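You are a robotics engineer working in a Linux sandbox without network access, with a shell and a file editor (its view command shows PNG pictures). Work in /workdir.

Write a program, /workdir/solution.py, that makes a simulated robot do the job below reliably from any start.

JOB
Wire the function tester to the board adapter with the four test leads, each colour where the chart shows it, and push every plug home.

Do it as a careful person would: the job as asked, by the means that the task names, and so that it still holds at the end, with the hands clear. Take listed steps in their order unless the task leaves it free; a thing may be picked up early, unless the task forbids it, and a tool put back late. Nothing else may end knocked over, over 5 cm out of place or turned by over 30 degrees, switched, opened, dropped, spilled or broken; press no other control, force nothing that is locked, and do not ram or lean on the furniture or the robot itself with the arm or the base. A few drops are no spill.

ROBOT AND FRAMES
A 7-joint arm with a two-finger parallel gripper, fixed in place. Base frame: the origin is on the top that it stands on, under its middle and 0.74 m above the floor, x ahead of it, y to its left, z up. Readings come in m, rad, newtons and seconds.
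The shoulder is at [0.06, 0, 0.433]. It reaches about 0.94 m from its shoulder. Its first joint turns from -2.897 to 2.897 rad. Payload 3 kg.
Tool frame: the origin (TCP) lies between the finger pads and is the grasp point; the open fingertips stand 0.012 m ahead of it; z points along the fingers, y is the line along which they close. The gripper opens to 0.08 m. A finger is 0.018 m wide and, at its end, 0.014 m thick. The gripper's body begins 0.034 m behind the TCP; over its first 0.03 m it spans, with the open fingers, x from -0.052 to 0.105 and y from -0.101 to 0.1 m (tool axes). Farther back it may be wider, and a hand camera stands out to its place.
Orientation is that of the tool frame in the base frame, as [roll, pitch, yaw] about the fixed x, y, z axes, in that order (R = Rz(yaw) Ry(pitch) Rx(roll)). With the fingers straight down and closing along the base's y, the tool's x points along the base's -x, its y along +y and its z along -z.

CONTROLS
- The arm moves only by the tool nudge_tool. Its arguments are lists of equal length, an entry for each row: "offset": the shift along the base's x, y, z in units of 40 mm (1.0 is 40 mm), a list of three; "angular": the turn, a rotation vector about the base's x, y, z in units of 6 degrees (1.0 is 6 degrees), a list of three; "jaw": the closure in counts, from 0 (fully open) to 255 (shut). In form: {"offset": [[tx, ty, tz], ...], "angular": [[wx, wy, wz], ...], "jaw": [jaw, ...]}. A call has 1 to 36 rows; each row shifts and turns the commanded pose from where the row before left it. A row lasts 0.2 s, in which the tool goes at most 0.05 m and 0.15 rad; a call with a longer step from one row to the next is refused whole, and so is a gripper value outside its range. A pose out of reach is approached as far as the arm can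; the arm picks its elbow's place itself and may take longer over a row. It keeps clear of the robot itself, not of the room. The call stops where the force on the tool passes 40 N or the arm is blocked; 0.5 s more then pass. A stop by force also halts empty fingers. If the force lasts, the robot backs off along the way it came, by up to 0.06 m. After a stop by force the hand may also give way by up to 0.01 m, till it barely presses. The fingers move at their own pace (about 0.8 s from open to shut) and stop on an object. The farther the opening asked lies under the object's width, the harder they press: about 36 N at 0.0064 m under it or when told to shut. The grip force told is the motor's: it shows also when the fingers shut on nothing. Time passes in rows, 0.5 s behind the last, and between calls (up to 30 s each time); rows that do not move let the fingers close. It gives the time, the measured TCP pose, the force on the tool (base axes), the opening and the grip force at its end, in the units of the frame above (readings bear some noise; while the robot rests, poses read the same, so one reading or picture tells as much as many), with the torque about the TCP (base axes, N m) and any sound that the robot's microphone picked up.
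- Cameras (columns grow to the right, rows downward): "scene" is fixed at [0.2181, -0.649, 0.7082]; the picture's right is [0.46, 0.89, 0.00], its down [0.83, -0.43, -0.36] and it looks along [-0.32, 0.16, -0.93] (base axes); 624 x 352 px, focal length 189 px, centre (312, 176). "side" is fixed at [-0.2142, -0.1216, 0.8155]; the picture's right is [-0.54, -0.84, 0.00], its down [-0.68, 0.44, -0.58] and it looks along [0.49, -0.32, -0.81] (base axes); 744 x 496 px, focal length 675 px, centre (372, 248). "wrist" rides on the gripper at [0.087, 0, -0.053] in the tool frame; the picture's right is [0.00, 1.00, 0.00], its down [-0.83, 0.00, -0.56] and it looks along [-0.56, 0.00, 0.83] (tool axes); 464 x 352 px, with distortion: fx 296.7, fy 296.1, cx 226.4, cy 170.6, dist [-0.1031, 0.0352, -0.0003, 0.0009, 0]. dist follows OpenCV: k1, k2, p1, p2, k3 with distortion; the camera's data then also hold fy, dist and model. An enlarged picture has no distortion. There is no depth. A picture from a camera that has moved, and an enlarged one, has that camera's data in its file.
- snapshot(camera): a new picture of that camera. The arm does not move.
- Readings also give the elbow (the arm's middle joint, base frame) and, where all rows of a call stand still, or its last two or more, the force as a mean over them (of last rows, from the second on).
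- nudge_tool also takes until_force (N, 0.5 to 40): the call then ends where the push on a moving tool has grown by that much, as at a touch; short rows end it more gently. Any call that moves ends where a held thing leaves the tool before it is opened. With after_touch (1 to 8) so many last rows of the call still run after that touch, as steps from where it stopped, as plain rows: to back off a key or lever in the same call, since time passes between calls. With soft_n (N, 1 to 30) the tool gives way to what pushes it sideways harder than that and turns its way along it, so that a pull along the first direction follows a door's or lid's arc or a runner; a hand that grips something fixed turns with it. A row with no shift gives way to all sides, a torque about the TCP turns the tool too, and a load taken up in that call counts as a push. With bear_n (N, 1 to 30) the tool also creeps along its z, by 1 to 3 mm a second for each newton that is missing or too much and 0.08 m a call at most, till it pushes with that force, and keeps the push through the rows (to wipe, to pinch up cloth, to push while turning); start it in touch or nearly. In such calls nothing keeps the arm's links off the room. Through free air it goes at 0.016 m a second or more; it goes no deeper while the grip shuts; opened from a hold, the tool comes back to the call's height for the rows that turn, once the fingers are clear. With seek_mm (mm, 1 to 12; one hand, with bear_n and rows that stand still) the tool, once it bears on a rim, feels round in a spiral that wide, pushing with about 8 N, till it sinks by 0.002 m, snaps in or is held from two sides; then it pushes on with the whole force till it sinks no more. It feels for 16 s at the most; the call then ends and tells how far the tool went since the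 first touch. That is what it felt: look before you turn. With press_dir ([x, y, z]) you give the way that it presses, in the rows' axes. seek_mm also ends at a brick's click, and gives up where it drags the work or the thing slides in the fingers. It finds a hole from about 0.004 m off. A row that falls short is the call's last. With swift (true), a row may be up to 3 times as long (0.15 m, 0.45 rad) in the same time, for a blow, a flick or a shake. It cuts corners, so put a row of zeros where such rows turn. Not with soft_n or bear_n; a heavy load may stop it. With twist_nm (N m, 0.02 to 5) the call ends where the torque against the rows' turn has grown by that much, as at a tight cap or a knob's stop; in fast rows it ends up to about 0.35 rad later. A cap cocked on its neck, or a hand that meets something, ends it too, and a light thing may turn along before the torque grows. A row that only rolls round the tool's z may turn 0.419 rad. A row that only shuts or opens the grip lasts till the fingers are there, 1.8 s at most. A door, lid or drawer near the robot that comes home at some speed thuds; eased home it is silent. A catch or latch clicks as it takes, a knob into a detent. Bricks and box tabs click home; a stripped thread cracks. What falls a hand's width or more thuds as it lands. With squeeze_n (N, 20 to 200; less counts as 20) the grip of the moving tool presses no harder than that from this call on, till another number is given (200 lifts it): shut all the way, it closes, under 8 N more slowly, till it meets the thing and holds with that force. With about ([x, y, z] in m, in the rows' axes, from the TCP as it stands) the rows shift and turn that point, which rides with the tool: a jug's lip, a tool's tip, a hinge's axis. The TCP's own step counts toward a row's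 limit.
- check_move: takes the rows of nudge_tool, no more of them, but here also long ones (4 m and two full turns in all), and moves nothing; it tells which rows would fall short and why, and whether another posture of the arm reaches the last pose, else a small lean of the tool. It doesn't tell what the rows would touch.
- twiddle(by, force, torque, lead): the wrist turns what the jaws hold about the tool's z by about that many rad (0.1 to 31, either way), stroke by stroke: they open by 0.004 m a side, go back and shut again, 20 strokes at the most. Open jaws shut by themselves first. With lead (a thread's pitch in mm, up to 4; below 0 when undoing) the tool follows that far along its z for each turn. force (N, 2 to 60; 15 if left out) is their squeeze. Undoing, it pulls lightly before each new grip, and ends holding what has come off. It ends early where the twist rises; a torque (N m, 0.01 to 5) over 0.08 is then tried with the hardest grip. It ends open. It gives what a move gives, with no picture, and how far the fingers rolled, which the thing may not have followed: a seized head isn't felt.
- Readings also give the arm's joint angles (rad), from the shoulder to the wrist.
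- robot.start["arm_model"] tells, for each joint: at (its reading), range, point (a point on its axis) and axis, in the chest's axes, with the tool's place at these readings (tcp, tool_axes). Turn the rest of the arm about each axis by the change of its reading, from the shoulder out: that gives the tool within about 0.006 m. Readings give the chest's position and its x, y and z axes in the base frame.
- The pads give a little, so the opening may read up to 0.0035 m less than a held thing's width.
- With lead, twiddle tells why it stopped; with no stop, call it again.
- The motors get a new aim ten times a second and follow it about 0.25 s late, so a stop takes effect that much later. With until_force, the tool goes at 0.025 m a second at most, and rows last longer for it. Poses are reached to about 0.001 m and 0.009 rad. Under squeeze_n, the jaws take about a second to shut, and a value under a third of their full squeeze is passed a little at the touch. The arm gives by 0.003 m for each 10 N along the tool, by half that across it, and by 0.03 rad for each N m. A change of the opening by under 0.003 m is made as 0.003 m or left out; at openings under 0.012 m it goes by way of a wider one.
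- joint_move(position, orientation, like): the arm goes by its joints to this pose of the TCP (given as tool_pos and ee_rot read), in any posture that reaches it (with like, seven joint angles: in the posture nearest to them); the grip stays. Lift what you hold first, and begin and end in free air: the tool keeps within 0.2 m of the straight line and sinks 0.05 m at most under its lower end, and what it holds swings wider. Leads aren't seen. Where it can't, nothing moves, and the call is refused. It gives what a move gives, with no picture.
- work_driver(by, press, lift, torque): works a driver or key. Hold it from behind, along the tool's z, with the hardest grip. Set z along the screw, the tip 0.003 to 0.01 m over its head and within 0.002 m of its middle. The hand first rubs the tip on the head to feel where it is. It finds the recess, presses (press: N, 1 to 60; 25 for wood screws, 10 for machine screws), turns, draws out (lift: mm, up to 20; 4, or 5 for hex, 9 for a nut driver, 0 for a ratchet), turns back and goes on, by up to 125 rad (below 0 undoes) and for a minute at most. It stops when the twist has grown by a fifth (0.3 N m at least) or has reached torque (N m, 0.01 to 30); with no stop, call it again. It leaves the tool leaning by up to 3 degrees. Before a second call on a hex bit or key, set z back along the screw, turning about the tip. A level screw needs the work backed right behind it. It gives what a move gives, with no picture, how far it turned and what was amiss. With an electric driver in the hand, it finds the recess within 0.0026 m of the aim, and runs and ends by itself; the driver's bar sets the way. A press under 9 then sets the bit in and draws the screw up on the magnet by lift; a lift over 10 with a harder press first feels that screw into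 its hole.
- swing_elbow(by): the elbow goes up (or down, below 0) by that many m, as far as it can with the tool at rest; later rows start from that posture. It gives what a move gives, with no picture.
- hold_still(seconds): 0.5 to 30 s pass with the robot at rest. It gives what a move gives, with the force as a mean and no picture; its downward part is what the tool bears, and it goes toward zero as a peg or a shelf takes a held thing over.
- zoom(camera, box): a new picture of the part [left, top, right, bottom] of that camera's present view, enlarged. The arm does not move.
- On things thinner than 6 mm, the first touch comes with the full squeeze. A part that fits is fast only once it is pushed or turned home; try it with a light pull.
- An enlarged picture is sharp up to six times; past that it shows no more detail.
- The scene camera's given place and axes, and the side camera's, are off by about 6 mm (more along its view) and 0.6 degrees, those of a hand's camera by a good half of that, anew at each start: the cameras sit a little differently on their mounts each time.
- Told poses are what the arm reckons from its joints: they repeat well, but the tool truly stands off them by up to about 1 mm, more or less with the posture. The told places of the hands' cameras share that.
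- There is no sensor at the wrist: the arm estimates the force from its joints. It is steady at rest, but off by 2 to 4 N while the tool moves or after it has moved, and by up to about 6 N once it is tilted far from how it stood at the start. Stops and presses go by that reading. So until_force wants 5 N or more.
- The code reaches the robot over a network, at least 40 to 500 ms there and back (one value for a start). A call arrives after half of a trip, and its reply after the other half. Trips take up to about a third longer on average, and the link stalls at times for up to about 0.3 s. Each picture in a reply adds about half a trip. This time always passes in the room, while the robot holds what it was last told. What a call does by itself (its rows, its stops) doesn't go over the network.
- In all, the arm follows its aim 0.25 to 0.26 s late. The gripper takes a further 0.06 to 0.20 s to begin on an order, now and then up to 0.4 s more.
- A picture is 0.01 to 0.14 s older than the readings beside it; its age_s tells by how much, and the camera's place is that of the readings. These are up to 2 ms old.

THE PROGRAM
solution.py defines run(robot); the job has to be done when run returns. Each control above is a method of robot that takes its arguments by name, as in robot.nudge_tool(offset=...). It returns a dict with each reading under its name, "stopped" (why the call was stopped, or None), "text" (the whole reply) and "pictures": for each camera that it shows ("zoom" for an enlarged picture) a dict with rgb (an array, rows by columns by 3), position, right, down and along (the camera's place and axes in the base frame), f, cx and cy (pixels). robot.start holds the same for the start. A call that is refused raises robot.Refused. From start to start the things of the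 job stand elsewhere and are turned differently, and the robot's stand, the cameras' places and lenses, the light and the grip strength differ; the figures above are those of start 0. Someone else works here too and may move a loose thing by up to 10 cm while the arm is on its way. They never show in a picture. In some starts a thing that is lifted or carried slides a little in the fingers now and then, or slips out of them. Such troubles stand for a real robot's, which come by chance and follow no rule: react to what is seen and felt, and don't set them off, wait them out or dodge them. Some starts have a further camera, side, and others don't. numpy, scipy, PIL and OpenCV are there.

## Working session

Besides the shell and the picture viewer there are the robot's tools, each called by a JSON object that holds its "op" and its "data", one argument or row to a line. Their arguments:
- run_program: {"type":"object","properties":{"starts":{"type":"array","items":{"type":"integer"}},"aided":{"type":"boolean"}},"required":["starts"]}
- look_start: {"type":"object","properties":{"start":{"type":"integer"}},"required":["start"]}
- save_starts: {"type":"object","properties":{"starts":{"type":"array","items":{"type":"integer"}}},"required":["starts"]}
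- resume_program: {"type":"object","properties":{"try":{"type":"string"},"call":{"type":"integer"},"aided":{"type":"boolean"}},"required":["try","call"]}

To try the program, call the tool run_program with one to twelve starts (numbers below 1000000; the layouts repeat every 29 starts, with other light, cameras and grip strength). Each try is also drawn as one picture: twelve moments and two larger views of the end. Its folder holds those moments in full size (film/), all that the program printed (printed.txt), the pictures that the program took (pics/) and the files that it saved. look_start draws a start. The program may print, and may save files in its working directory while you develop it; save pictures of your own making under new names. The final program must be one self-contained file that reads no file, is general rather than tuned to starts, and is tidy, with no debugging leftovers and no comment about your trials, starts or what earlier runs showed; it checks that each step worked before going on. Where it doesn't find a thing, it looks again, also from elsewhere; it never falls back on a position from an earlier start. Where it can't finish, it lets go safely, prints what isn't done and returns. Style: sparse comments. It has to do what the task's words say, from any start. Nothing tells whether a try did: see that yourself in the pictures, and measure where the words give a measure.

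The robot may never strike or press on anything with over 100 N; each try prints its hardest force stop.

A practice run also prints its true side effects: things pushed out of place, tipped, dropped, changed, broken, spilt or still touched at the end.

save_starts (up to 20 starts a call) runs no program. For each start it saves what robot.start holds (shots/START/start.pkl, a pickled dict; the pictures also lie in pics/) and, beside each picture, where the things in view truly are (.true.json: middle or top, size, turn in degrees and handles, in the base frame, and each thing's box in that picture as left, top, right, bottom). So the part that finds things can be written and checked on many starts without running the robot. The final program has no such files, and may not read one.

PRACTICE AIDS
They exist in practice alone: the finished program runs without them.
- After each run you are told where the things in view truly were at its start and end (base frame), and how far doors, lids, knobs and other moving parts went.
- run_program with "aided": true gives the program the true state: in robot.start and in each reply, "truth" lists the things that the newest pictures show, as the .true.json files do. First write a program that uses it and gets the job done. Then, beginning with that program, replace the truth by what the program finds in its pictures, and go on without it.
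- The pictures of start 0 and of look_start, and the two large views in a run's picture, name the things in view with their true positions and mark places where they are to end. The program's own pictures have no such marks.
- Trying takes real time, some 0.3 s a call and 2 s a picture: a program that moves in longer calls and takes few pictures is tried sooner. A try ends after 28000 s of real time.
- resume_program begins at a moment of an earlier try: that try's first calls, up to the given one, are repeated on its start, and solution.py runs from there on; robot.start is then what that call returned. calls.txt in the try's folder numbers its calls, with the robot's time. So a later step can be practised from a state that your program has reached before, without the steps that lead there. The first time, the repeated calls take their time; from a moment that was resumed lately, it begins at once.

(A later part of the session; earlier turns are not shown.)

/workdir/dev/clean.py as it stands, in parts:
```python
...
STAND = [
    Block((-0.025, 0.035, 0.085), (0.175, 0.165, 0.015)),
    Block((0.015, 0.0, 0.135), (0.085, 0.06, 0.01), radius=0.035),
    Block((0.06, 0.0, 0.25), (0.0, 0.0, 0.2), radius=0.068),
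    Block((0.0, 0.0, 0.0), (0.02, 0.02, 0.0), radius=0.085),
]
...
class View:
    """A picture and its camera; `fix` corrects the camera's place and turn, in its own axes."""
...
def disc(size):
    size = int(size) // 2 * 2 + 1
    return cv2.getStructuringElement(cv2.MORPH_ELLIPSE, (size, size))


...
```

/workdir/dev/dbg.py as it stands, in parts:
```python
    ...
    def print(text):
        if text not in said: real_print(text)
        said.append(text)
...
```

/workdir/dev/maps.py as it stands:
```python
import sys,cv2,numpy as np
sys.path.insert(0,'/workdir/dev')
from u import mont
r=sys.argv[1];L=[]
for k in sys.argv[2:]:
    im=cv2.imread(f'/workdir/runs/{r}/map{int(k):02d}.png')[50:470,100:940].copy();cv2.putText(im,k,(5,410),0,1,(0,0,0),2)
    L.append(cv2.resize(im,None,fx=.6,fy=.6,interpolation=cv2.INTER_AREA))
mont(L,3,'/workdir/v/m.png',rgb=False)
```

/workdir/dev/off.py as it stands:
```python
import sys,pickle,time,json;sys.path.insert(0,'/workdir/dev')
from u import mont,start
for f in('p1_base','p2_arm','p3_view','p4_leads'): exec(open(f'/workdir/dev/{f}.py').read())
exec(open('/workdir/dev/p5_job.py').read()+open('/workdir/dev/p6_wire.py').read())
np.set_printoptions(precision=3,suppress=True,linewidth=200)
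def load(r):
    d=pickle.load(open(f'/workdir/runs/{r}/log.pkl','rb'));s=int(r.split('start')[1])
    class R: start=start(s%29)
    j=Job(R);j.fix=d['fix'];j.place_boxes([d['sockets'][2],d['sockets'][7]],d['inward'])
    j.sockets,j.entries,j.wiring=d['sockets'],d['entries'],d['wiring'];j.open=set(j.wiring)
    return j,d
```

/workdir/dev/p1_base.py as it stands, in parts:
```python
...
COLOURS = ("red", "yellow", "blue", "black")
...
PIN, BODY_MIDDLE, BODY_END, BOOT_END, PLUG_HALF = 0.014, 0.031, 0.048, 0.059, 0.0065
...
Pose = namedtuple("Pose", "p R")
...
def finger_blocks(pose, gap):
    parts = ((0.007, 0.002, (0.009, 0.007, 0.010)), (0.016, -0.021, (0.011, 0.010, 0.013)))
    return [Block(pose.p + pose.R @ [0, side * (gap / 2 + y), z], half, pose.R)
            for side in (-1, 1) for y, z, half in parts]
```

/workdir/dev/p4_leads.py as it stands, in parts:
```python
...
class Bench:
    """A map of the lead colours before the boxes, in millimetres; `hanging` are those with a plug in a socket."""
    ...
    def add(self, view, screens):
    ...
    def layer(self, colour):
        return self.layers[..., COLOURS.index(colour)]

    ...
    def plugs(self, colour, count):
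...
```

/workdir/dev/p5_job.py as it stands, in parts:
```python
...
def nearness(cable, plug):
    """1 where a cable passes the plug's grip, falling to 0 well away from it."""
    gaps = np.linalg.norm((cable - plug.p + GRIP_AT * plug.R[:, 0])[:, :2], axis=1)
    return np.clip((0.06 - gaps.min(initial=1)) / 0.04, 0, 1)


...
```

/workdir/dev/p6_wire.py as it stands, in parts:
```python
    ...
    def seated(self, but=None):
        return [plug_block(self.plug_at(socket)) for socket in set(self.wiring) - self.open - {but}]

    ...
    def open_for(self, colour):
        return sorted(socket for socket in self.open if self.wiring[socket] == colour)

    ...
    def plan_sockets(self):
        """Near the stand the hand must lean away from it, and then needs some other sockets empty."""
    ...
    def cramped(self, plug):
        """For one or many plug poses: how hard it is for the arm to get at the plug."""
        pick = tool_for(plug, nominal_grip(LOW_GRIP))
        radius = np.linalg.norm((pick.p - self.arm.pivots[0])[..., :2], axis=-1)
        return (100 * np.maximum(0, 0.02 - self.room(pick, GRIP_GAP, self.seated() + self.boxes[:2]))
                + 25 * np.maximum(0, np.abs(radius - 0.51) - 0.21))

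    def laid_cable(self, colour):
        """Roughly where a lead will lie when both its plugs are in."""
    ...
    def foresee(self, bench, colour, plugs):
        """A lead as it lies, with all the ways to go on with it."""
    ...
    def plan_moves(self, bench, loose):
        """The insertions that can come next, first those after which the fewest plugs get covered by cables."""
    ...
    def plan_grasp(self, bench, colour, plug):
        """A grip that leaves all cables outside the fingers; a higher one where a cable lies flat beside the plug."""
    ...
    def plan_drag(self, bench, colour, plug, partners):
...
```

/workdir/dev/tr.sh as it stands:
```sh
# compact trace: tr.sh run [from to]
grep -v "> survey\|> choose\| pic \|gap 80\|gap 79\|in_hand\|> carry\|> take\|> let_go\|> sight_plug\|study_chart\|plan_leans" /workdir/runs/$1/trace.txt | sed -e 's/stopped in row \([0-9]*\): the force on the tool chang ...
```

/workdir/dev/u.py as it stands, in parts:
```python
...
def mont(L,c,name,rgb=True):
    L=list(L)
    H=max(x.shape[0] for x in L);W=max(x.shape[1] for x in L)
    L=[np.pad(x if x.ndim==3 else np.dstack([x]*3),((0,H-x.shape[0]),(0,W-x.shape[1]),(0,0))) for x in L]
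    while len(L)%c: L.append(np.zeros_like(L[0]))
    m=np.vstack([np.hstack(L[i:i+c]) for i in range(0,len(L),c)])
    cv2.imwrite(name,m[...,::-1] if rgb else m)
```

View /workdir/v/m.png

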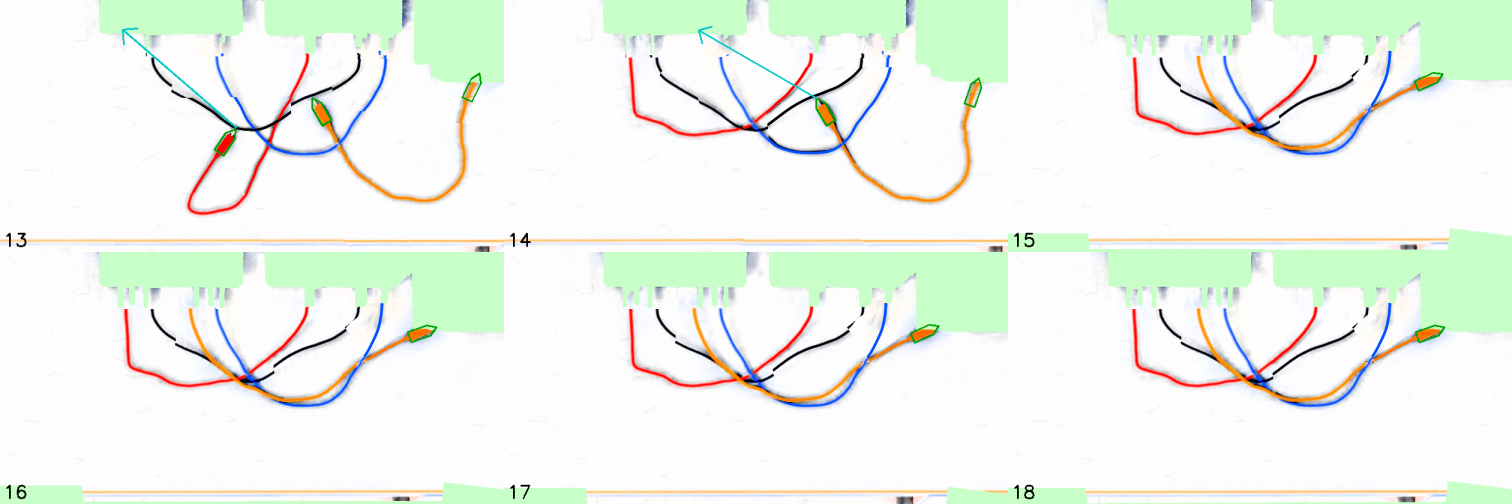

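View /workdir/runs/016_start17/film.png

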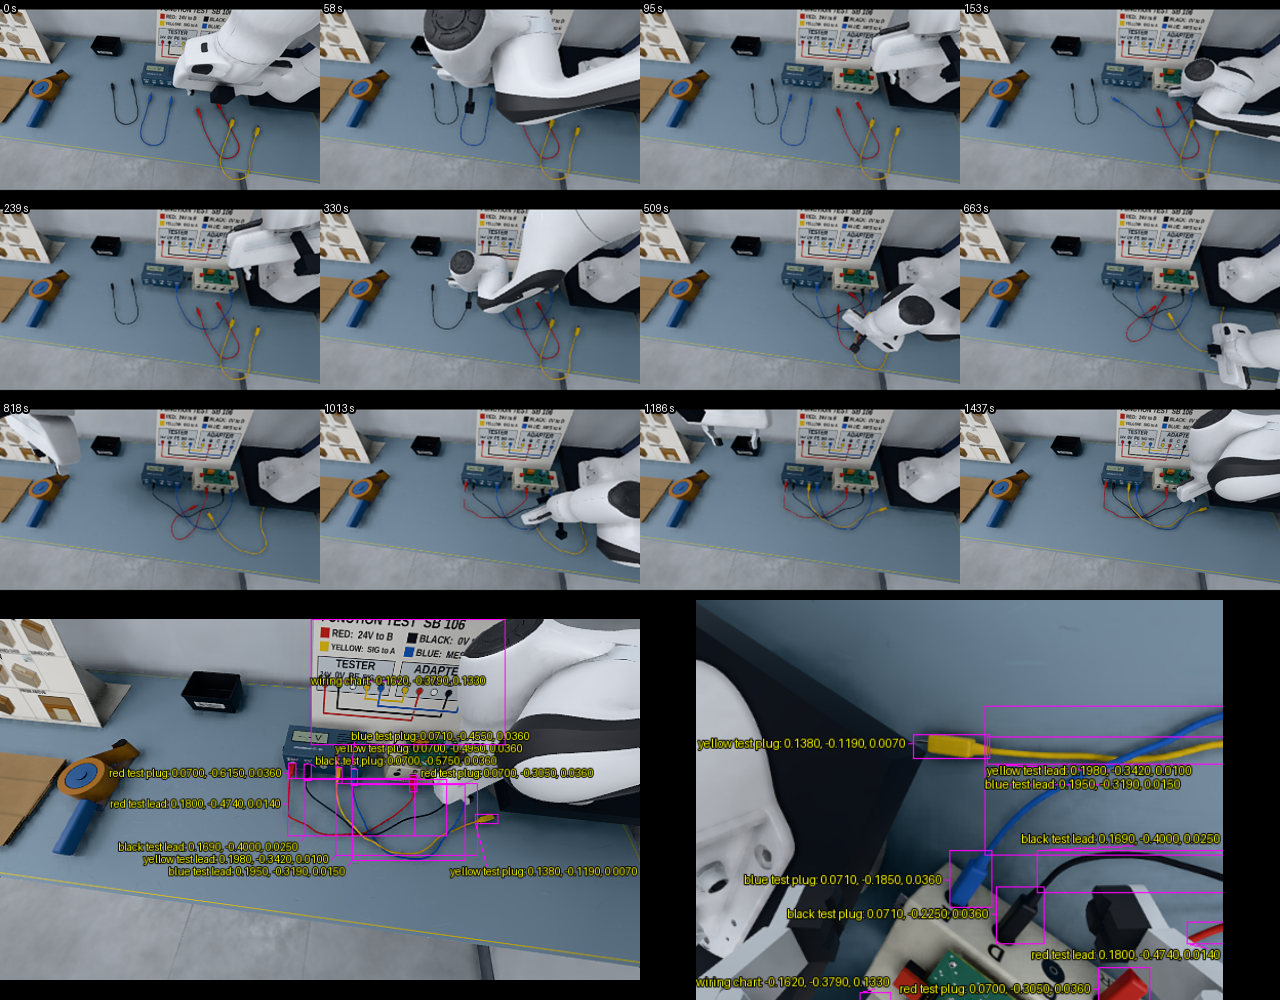

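```bash
cd /workdir; sh dev/tr.sh 016_start0 | grep -B7 -A3 "^ *!" | cut -c1-200; echo ======; sh dev/tr.sh 016_start6 | grep -B7 -A1 "^ *!" | cut -c1-200; echo; grep -n "MAP 6" -A12 runs/016_start17/trace.txt | grep -v "#" | cut -c1-150
```

```text
 < sight_plug (P[283.4, -333.1],0.9404)
 #274 t409 [ 258.1 -360.1 35.6] F [0.6 1.7 1.3] gap 24.1 
 #275 t411 {'uf': 8} [ 257.6 -360. 16.2] F [1.9 2.3 1.3] gap 24.1 
 #276 t412 [ 258.1 -360.1 16.4] F [2.3 2.5 1.4] gap 12.2 
 #277 t414 [ 237.2 -381.7 28.6] F [ 1.3 4.4 -0.3] gap 12.2 
 #278 t415 [ 237.5 -381.7 81. ] F [ 2.2 2.5 -1.9] gap 12.2 
 #280 t419 joint [ 178.1 -260.9 86. ] F [ 18.8 -10.3 -3.5] gap 12.0 the force on the tool passed its limit at 48 N (the readings are from 
 ! the hand was stopped on its way [-1.133 0.541 0.279 2.902 0.777 -0.466 -2.457]
 #281 t420 [ 178.1 -260.8 85.9] F [18. -9.2 -3.7] gap 12.0 
 #284 t426 {'uf': 8} [ 258.6 -359.8 18. ] F [0.7 1.9 1.4] gap 12.0 
 #285 t428 [ 258.5 -359.5 17.7] F [0.5 2. 1.5] gap 19.9 
--
 < sight_plug (P[282.7, -332.0],0.9318)
 #305 t458 [ 257. -358.3 36.2] F [1. 2.8 1.3] gap 24.3 
 #306 t460 {'uf': 8} [ 256.9 -358.6 16.1] F [1.5 0.8 2. ] gap 24.3 
 #307 t462 [ 256.8 -358.7 16.3] F [0.1 0. 1.8] gap 12.2 
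 #308 t463 [ 236.4 -380. 28.6] F [ 2.4 2.3 -1.2] gap 12.2 
 #309 t465 [ 236.4 -379.5 80.5] F [-0.2 2.8 -0.8] gap 12.0 
 #312 t470 joint [ 177.1 -253.7 82.9] F [ 18.6 -11.4 -1.9] gap 12.0 the force on the tool passed its limit at 41 N (the readings are from 
 ! the hand was stopped on its way [ 0.248 0.778 -0.754 2.738 2.016 0.367 -3.227]
 #313 t470 [ 177.1 -253.8 82.9] F [ 18.8 -10.8 -2.4] gap 12.0 
 #316 t477 {'uf': 8} [ 256.9 -358.4 17.8] F [0.9 1.6 1.5] gap 12.0 
 #317 t478 [ 257. -358.4 17.9] F [1. 1.4 1.6] gap 19.9 
--
 depths {1: 13.4, 4: 13.6, 0: 13.1, 3: 13.5} set()
> review 
 depths {6: 13.1, 5: 13.4, 9: 13.1, 8: 7.3} set()
> press (0)
 #469 t713 [ 481.8 -415. 203.7] F [0.5 3. 1.3] gap 19.6 
 #472 t717 [ 217.9 -186.9 65.6] F [1.1 2.9 0.9] gap 19.6 
 #473 t719 {'uf': 8} [ 217.9 -188.1 53.3] F [1.2 0.6 0.8] gap 19.6 STOP6 
 ! the fingers did not close on the plug alone [-0.419 0.559 -0.335 2.712 1.223 0.525 -2.716]
 #474 t720 [ 217.8 -209.8 104.8] F [ 0.4 3. -1.1] gap 19.6 
> press (1)
 #475 t721 [ 217.8 -210.1 104.6] F [ 0.5 3. -0.9] gap 19.6 
======
 #269 t404 [417.2 -12. 159.4] F [-3.2 -2.3 -0.5] gap 20.2 
 #272 t409 [ 428.6 -107.7 24.6] F [-1. -0.8 0.5] gap 20.2 
 #273 t412 {'uf': 6} [ 429.3 -108. 12.1] F [-0.7 0.1 -0.7] gap 20.2 STOP12 
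 #274 t413 [ 428.8 -107.8 13.4] F [-0.1 0.6 -1.2] gap 20.2 
 #275 t414 [ 428.8 -107.7 13.4] F [-0.1 0.6 -1.1] gap 3.0 
 #276 t415 [ 427.6 -107.7 19.1] F [ 0.3 0. -1. ] gap 3.0 
 #278 t418 {'uf': 7} [ 445.1 -152.8 18.8] F [-3.3 2.8 0.5] gap 3.0 STOP12 
 ! the cable was not drawn all the way [-0.407 0.724 -0.023 2.478 -0.253 -0.054 -2.079]
 #279 t420 [ 445.6 -152. 18.5] F [0. 3.2 0.8] gap 17.2 

134:  MAP 6 
135-> look_closely 
136-  < look_closely P[151.0, -738.6, 6.5]
137-> connect (8,(P[151.0, -738.6, 6.5],0,P[-32.5, 0.0, 20.3]),[-1.154, 1.018, -0.263, 1.492, -0.103, 0.528, 1.249])
138-  > take 
140-    > sight_plug (black,P[151.0, -738.6, 6.5],(0.004,0.004,0,0,0,0.1),0.07)
141-         pic 42
142-      < sight_plug (P[154.4, -741.8, 6.5],0.9105)
```

```bash
cd /workdir; python dev/maps.py 016_start0 1 2 3 4 5 6 7 8 9 10 11 12
```

```text
(no output)
```

View /workdir/v/m.png

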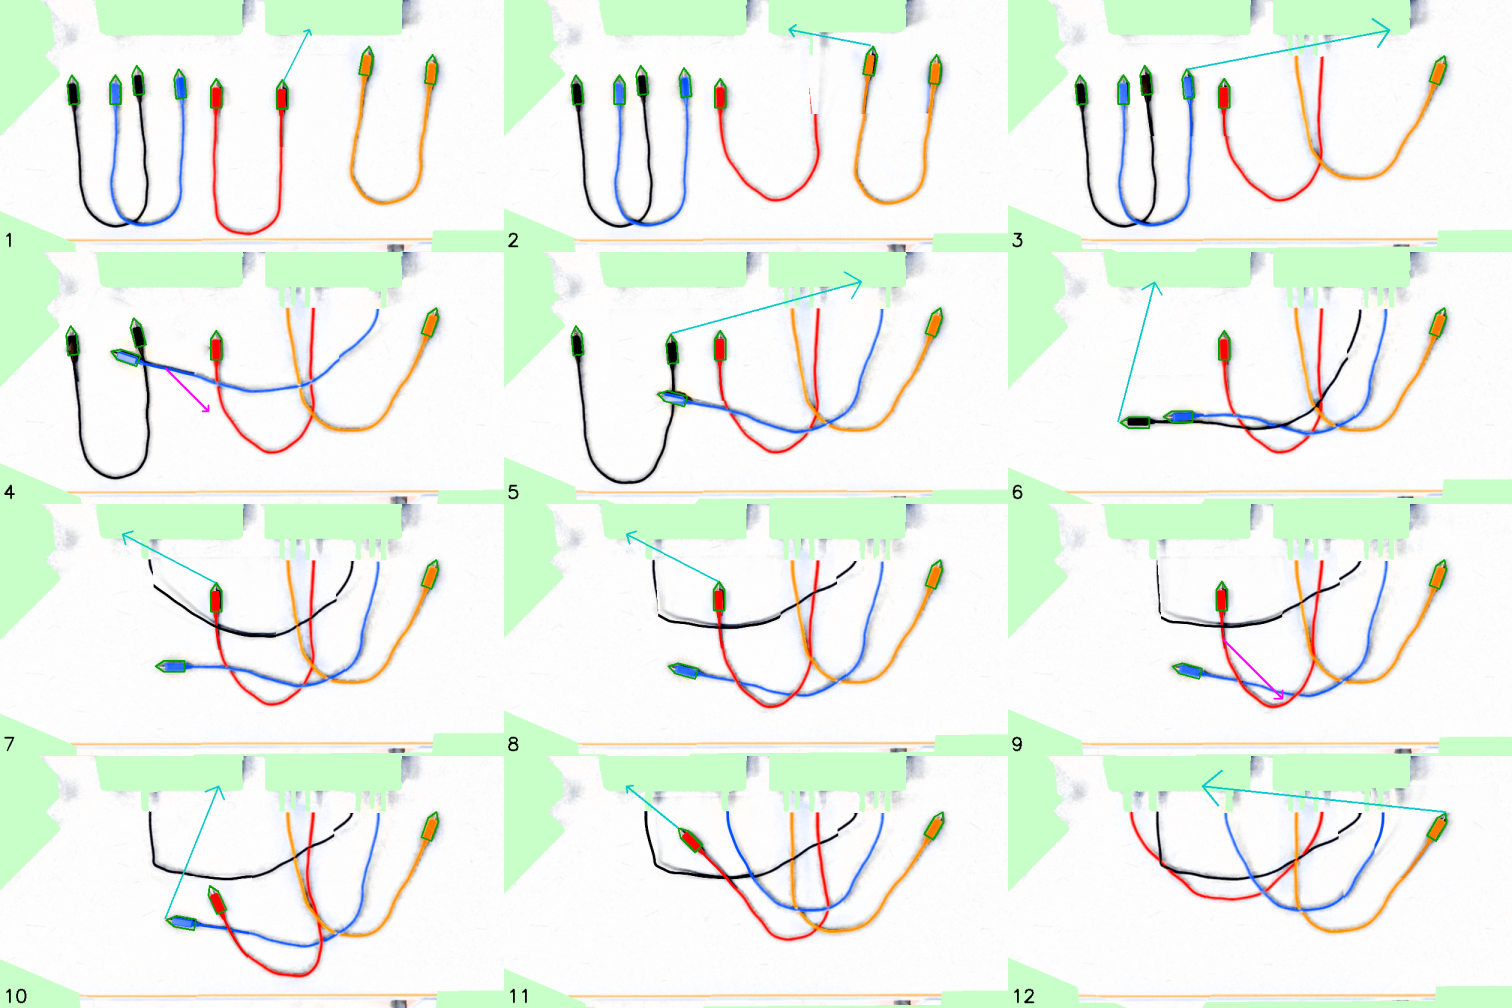

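```bash
cd /workdir/dev; cat > t14.py <<'EOF'
exec(open('/workdir/dev/off.py').read())
def at_map(j,d,n,close=True):
    g=[e for e in d['log'] if e['stack'][-1:]==['survey'] and e['n']==n-1]
    j.open=set(g[0]['open']);j.depths={s:PIN for s in set(j.wiring)-j.open}
    if close: g+=[e for e in d['log'] if e['stack'][-1:]==['look_closely'] and e['n']==n]
    b=Bench(j.origin,j.inward,{j.wiring[s] for s in set(j.wiring)-j.open})
    for e in g: b.add(View(e['picture'],e['fix']),[*STAND,*j.boxes,*j.seated(),*finger_blocks(Pose(*e['tool']),.08)])
    loose={c:b.plugs(c,len(j.open_for(c))) for c in COLOURS}
    return b,loose
if __name__=='__main__' and len(sys.argv)>2:
  j,d=load(sys.argv[1]);j.plan_sockets()
  un=lambda p:np.round([(p-j.origin)@j.along,(p-j.origin)@j.inward],3)
  for n in map(int,sys.argv[2:]):
    b,loose=at_map(j,d,n);print('map',n,j.open)
    M=j.plan_moves(b,loose);seen=set()
    for m in M:
        if id(m.plug) in seen: continue
        seen.add(id(m.plug));c=j.wiring[m.socket];G=j.plan_grasp(b,c,m.plug)
        s=f'  {c} {un(m.plug.p)} ->{m.socket} cost {m.cost:.2f} grasp {G and tuple(x for x in G if np.isscalar(x))+(round(G.held.p[2],4),)}'
        if not G:
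            t=time.time();D=j.plan_drag(b,c,m.plug,[q for q in loose[c] if q is not m.plug]);s+=f' drag {D and (un(D[0].p),un(D[1]+j.origin),round(D[0].R[2,2],2))} {time.time()-t:.1f}s'
        print(s)
EOF
python t14.py 016_start17 6 7 15
```

```text
map 6 {0, 3, 5, 6, 8}
  black [-0.338 -0.096] ->8 cost 0.63 grasp (0, np.float64(0.0203))
  red [ 0.151 -0.047] ->6 cost 3.43 grasp (-0.2, np.float64(0.0203))
  red [ 0.049 -0.093] ->0 cost 0.31 grasp (0, np.float64(0.0203))
  yellow [ 0.229 -0.132] ->3 cost 1.87 grasp None drag (array([ 0.188, -0.222]), array([-0.071, -0.071]), np.float64(-1.0)) 0.6s
  yellow [ 0.335 -0.158] ->5 cost 4.91 grasp (0, np.float64(0.0203))
map 7 {0, 3, 5, 6}
  red [ 0.049 -0.093] ->0 cost 0.31 grasp None drag (array([ 0.075, -0.167]), array([-0.099, -0.099]), np.float64(-1.0)) 1.4s
  red [ 0.151 -0.047] ->6 cost 3.43 grasp None drag (array([ 0.22 , -0.288]), array([-0.071,  0.071]), np.float64(-1.0)) 1.0s
  yellow [ 0.229 -0.132] ->3 cost 1.92 grasp None drag (array([ 0.188, -0.222]), array([-0.071, -0.071]), np.float64(-1.0)) 0.7s
  yellow [ 0.335 -0.158] ->3 cost 4.33 grasp (0, np.float64(0.0203))
map 15 {5}
  yellow [ 0.307 -0.075] ->5 cost 3.26 grasp None drag None 0.2s
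```

```bash
cd /workdir/dev; cat > t15.py <<'EOF'
import sys;A=sys.argv[1:];sys.argv=sys.argv[:1]
exec(open('/workdir/dev/t14.py').read())
j,d=load(A[0]);j.plan_sockets()
un=lambda p:np.round(np.stack([(p-j.origin)@j.along,(p-j.origin)@j.inward],-1),3)
b,loose=at_map(j,d,int(A[1]))
S={c:j.foresee(b,c,loose[c]) for c in COLOURS}
for c in COLOURS:
    for m in S[c].moves:
        print(c,un(m.plug.p),m.socket,round(m.cost,2),'cramp',round(j.cramped(m.plug),2),{o:round(nearness(S[o].cable,m.plug),2) for o in COLOURS if o!=c},{o:round(nearness(j.laid_cable(o),m.plug),2) for o in COLOURS if o!=c})
        for k in m.after.moves: print('     then',un(k.plug.p),round(k.cost,2),{o:round(nearness(j.laid_cable(o),k.plug),2) for o in COLOURS if o!=c})
print(un(j.laid_cable('black'))[::6])
EOF
python t15.py 016_start17 6
```

```text
red [ 0.151 -0.047] 0 4.77 cramp 3.69 {'yellow': np.float64(0.0), 'blue': np.float64(0.4), 'black': np.float64(1.0)} {'yellow': np.float64(0.0), 'blue': np.float64(0.55), 'black': np.float64(1.0)}
     then [ 0.062 -0.092] 0.62 {'yellow': np.float64(0.86), 'blue': np.float64(0.11), 'black': np.float64(0.0)}
red [ 0.151 -0.047] 6 3.43 cramp 3.69 {'yellow': np.float64(0.0), 'blue': np.float64(0.4), 'black': np.float64(1.0)} {'yellow': np.float64(0.0), 'blue': np.float64(0.55), 'black': np.float64(1.0)}
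     then [ 0.014 -0.076] 0.24 {'yellow': np.float64(1.0), 'blue': np.float64(0.0), 'black': np.float64(0.0)}
red [ 0.049 -0.093] 0 0.31 cramp 0.0 {'yellow': np.float64(0.0), 'blue': np.float64(0.0), 'black': np.float64(1.0)} {'yellow': np.float64(1.0), 'blue': np.float64(0.0), 'black': np.float64(0.68)}
     then [ 0.187 -0.051] 2.19 {'yellow': np.float64(0.0), 'blue': np.float64(0.5), 'black': np.float64(1.0)}
red [ 0.049 -0.093] 6 1.42 cramp 0.0 {'yellow': np.float64(0.0), 'blue': np.float64(0.0), 'black': np.float64(1.0)} {'yellow': np.float64(1.0), 'blue': np.float64(0.0), 'black': np.float64(0.68)}
     then [ 0.164 -0.016] 3.38 {'yellow': np.float64(0.0), 'blue': np.float64(0.52), 'black': np.float64(1.0)}
yellow [ 0.229 -0.132] 3 1.87 cramp 1.34 {'red': np.float64(1.0), 'blue': np.float64(0.44), 'black': np.float64(0.0)} {'red': np.float64(0.0), 'blue': np.float64(0.39), 'black': np.float64(0.0)}
     then [ 0.338 -0.188] 3.34 {'red': np.float64(0.0), 'blue': np.float64(0.0), 'black': np.float64(0.0)}
yellow [ 0.229 -0.132] 5 2.64 cramp 1.34 {'red': np.float64(1.0), 'blue': np.float64(0.44), 'black': np.float64(0.0)} {'red': np.float64(0.0), 'blue': np.float64(0.39), 'black': np.float64(0.0)}
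     then [ 0.356 -0.168] 3.11 {'red': np.float64(0.0), 'blue': np.float64(0.0), 'black': np.float64(0.0)}
yellow [ 0.335 -0.158] 3 4.26 cramp 2.42 {'red': np.float64(0.0), 'blue': np.float64(0.0), 'black': np.float64(0.0)} {'red': np.float64(0.0), 'blue': np.float64(0.0), 'black': np.float64(0.0)}
     then [ 0.212 -0.174] 0.75 {'red': np.float64(0.0), 'blue': np.float64(1.0), 'black': np.float64(0.0)}
yellow [ 0.335 -0.158] 5 4.91 cramp 2.42 {'red': np.float64(0.0), 'blue': np.float64(0.0), 'black': np.float64(0.0)} {'red': np.float64(0.0), 'blue': np.float64(0.0), 'black': np.float64(0.0)}
     then [ 0.252 -0.139] 2.1 {'red': np.float64(0.0), 'blue': np.float64(0.56), 'black': np.float64(0.0)}
black [-0.338 -0.096] 8 0.63 cramp 0.11 {'red': np.float64(0.0), 'yellow': np.float64(0.0), 'blue': np.float64(0.0)} {'red': np.float64(0.0), 'yellow': np.float64(0.0), 'blue': np.float64(0.0)}
[[-0.175 -0.045]
 [-0.145 -0.094]
 [-0.112 -0.131]
 [-0.075 -0.158]
 [-0.036 -0.173]
 [ 0.003 -0.178]
 [ 0.043 -0.172]
 [ 0.081 -0.154]
 [ 0.118 -0.126]
 [ 0.151 -0.086]]
```

```bash
cd /workdir/dev; cat > t16.py <<'EOF'
import sys;A=sys.argv[1:];sys.argv=sys.argv[:1]
exec(open('/workdir/dev/t14.py').read())
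L=[]
for r,n in (('016_start17',6),('016_start17',9),('016_start0',6),('016_start6',3),('016_start6',6),('016_start6',9)):
    j,d=load(r);b,loose=at_map(j,d,n)
    k=b.layer('black');m=(k>.7).astype(np.uint8)
    clean=cv2.morphologyEx(m*(cv2.dilate(np.max(b.layers[...,:3],2),disc(9))<.6).astype(np.uint8),cv2.MORPH_OPEN,disc(3))
    im=np.dstack([255-255*k]*3).astype(np.uint8);im[m>0]=(255,0,0);im[clean>0]=(0,0,255)
    L.append(cv2.resize(im[100:520,130:970],None,fx=.8,fy=.8,interpolation=cv2.INTER_AREA))
mont(L,2,'/workdir/v/m.png')
EOF
python t16.py
```

```text
(no output)
```

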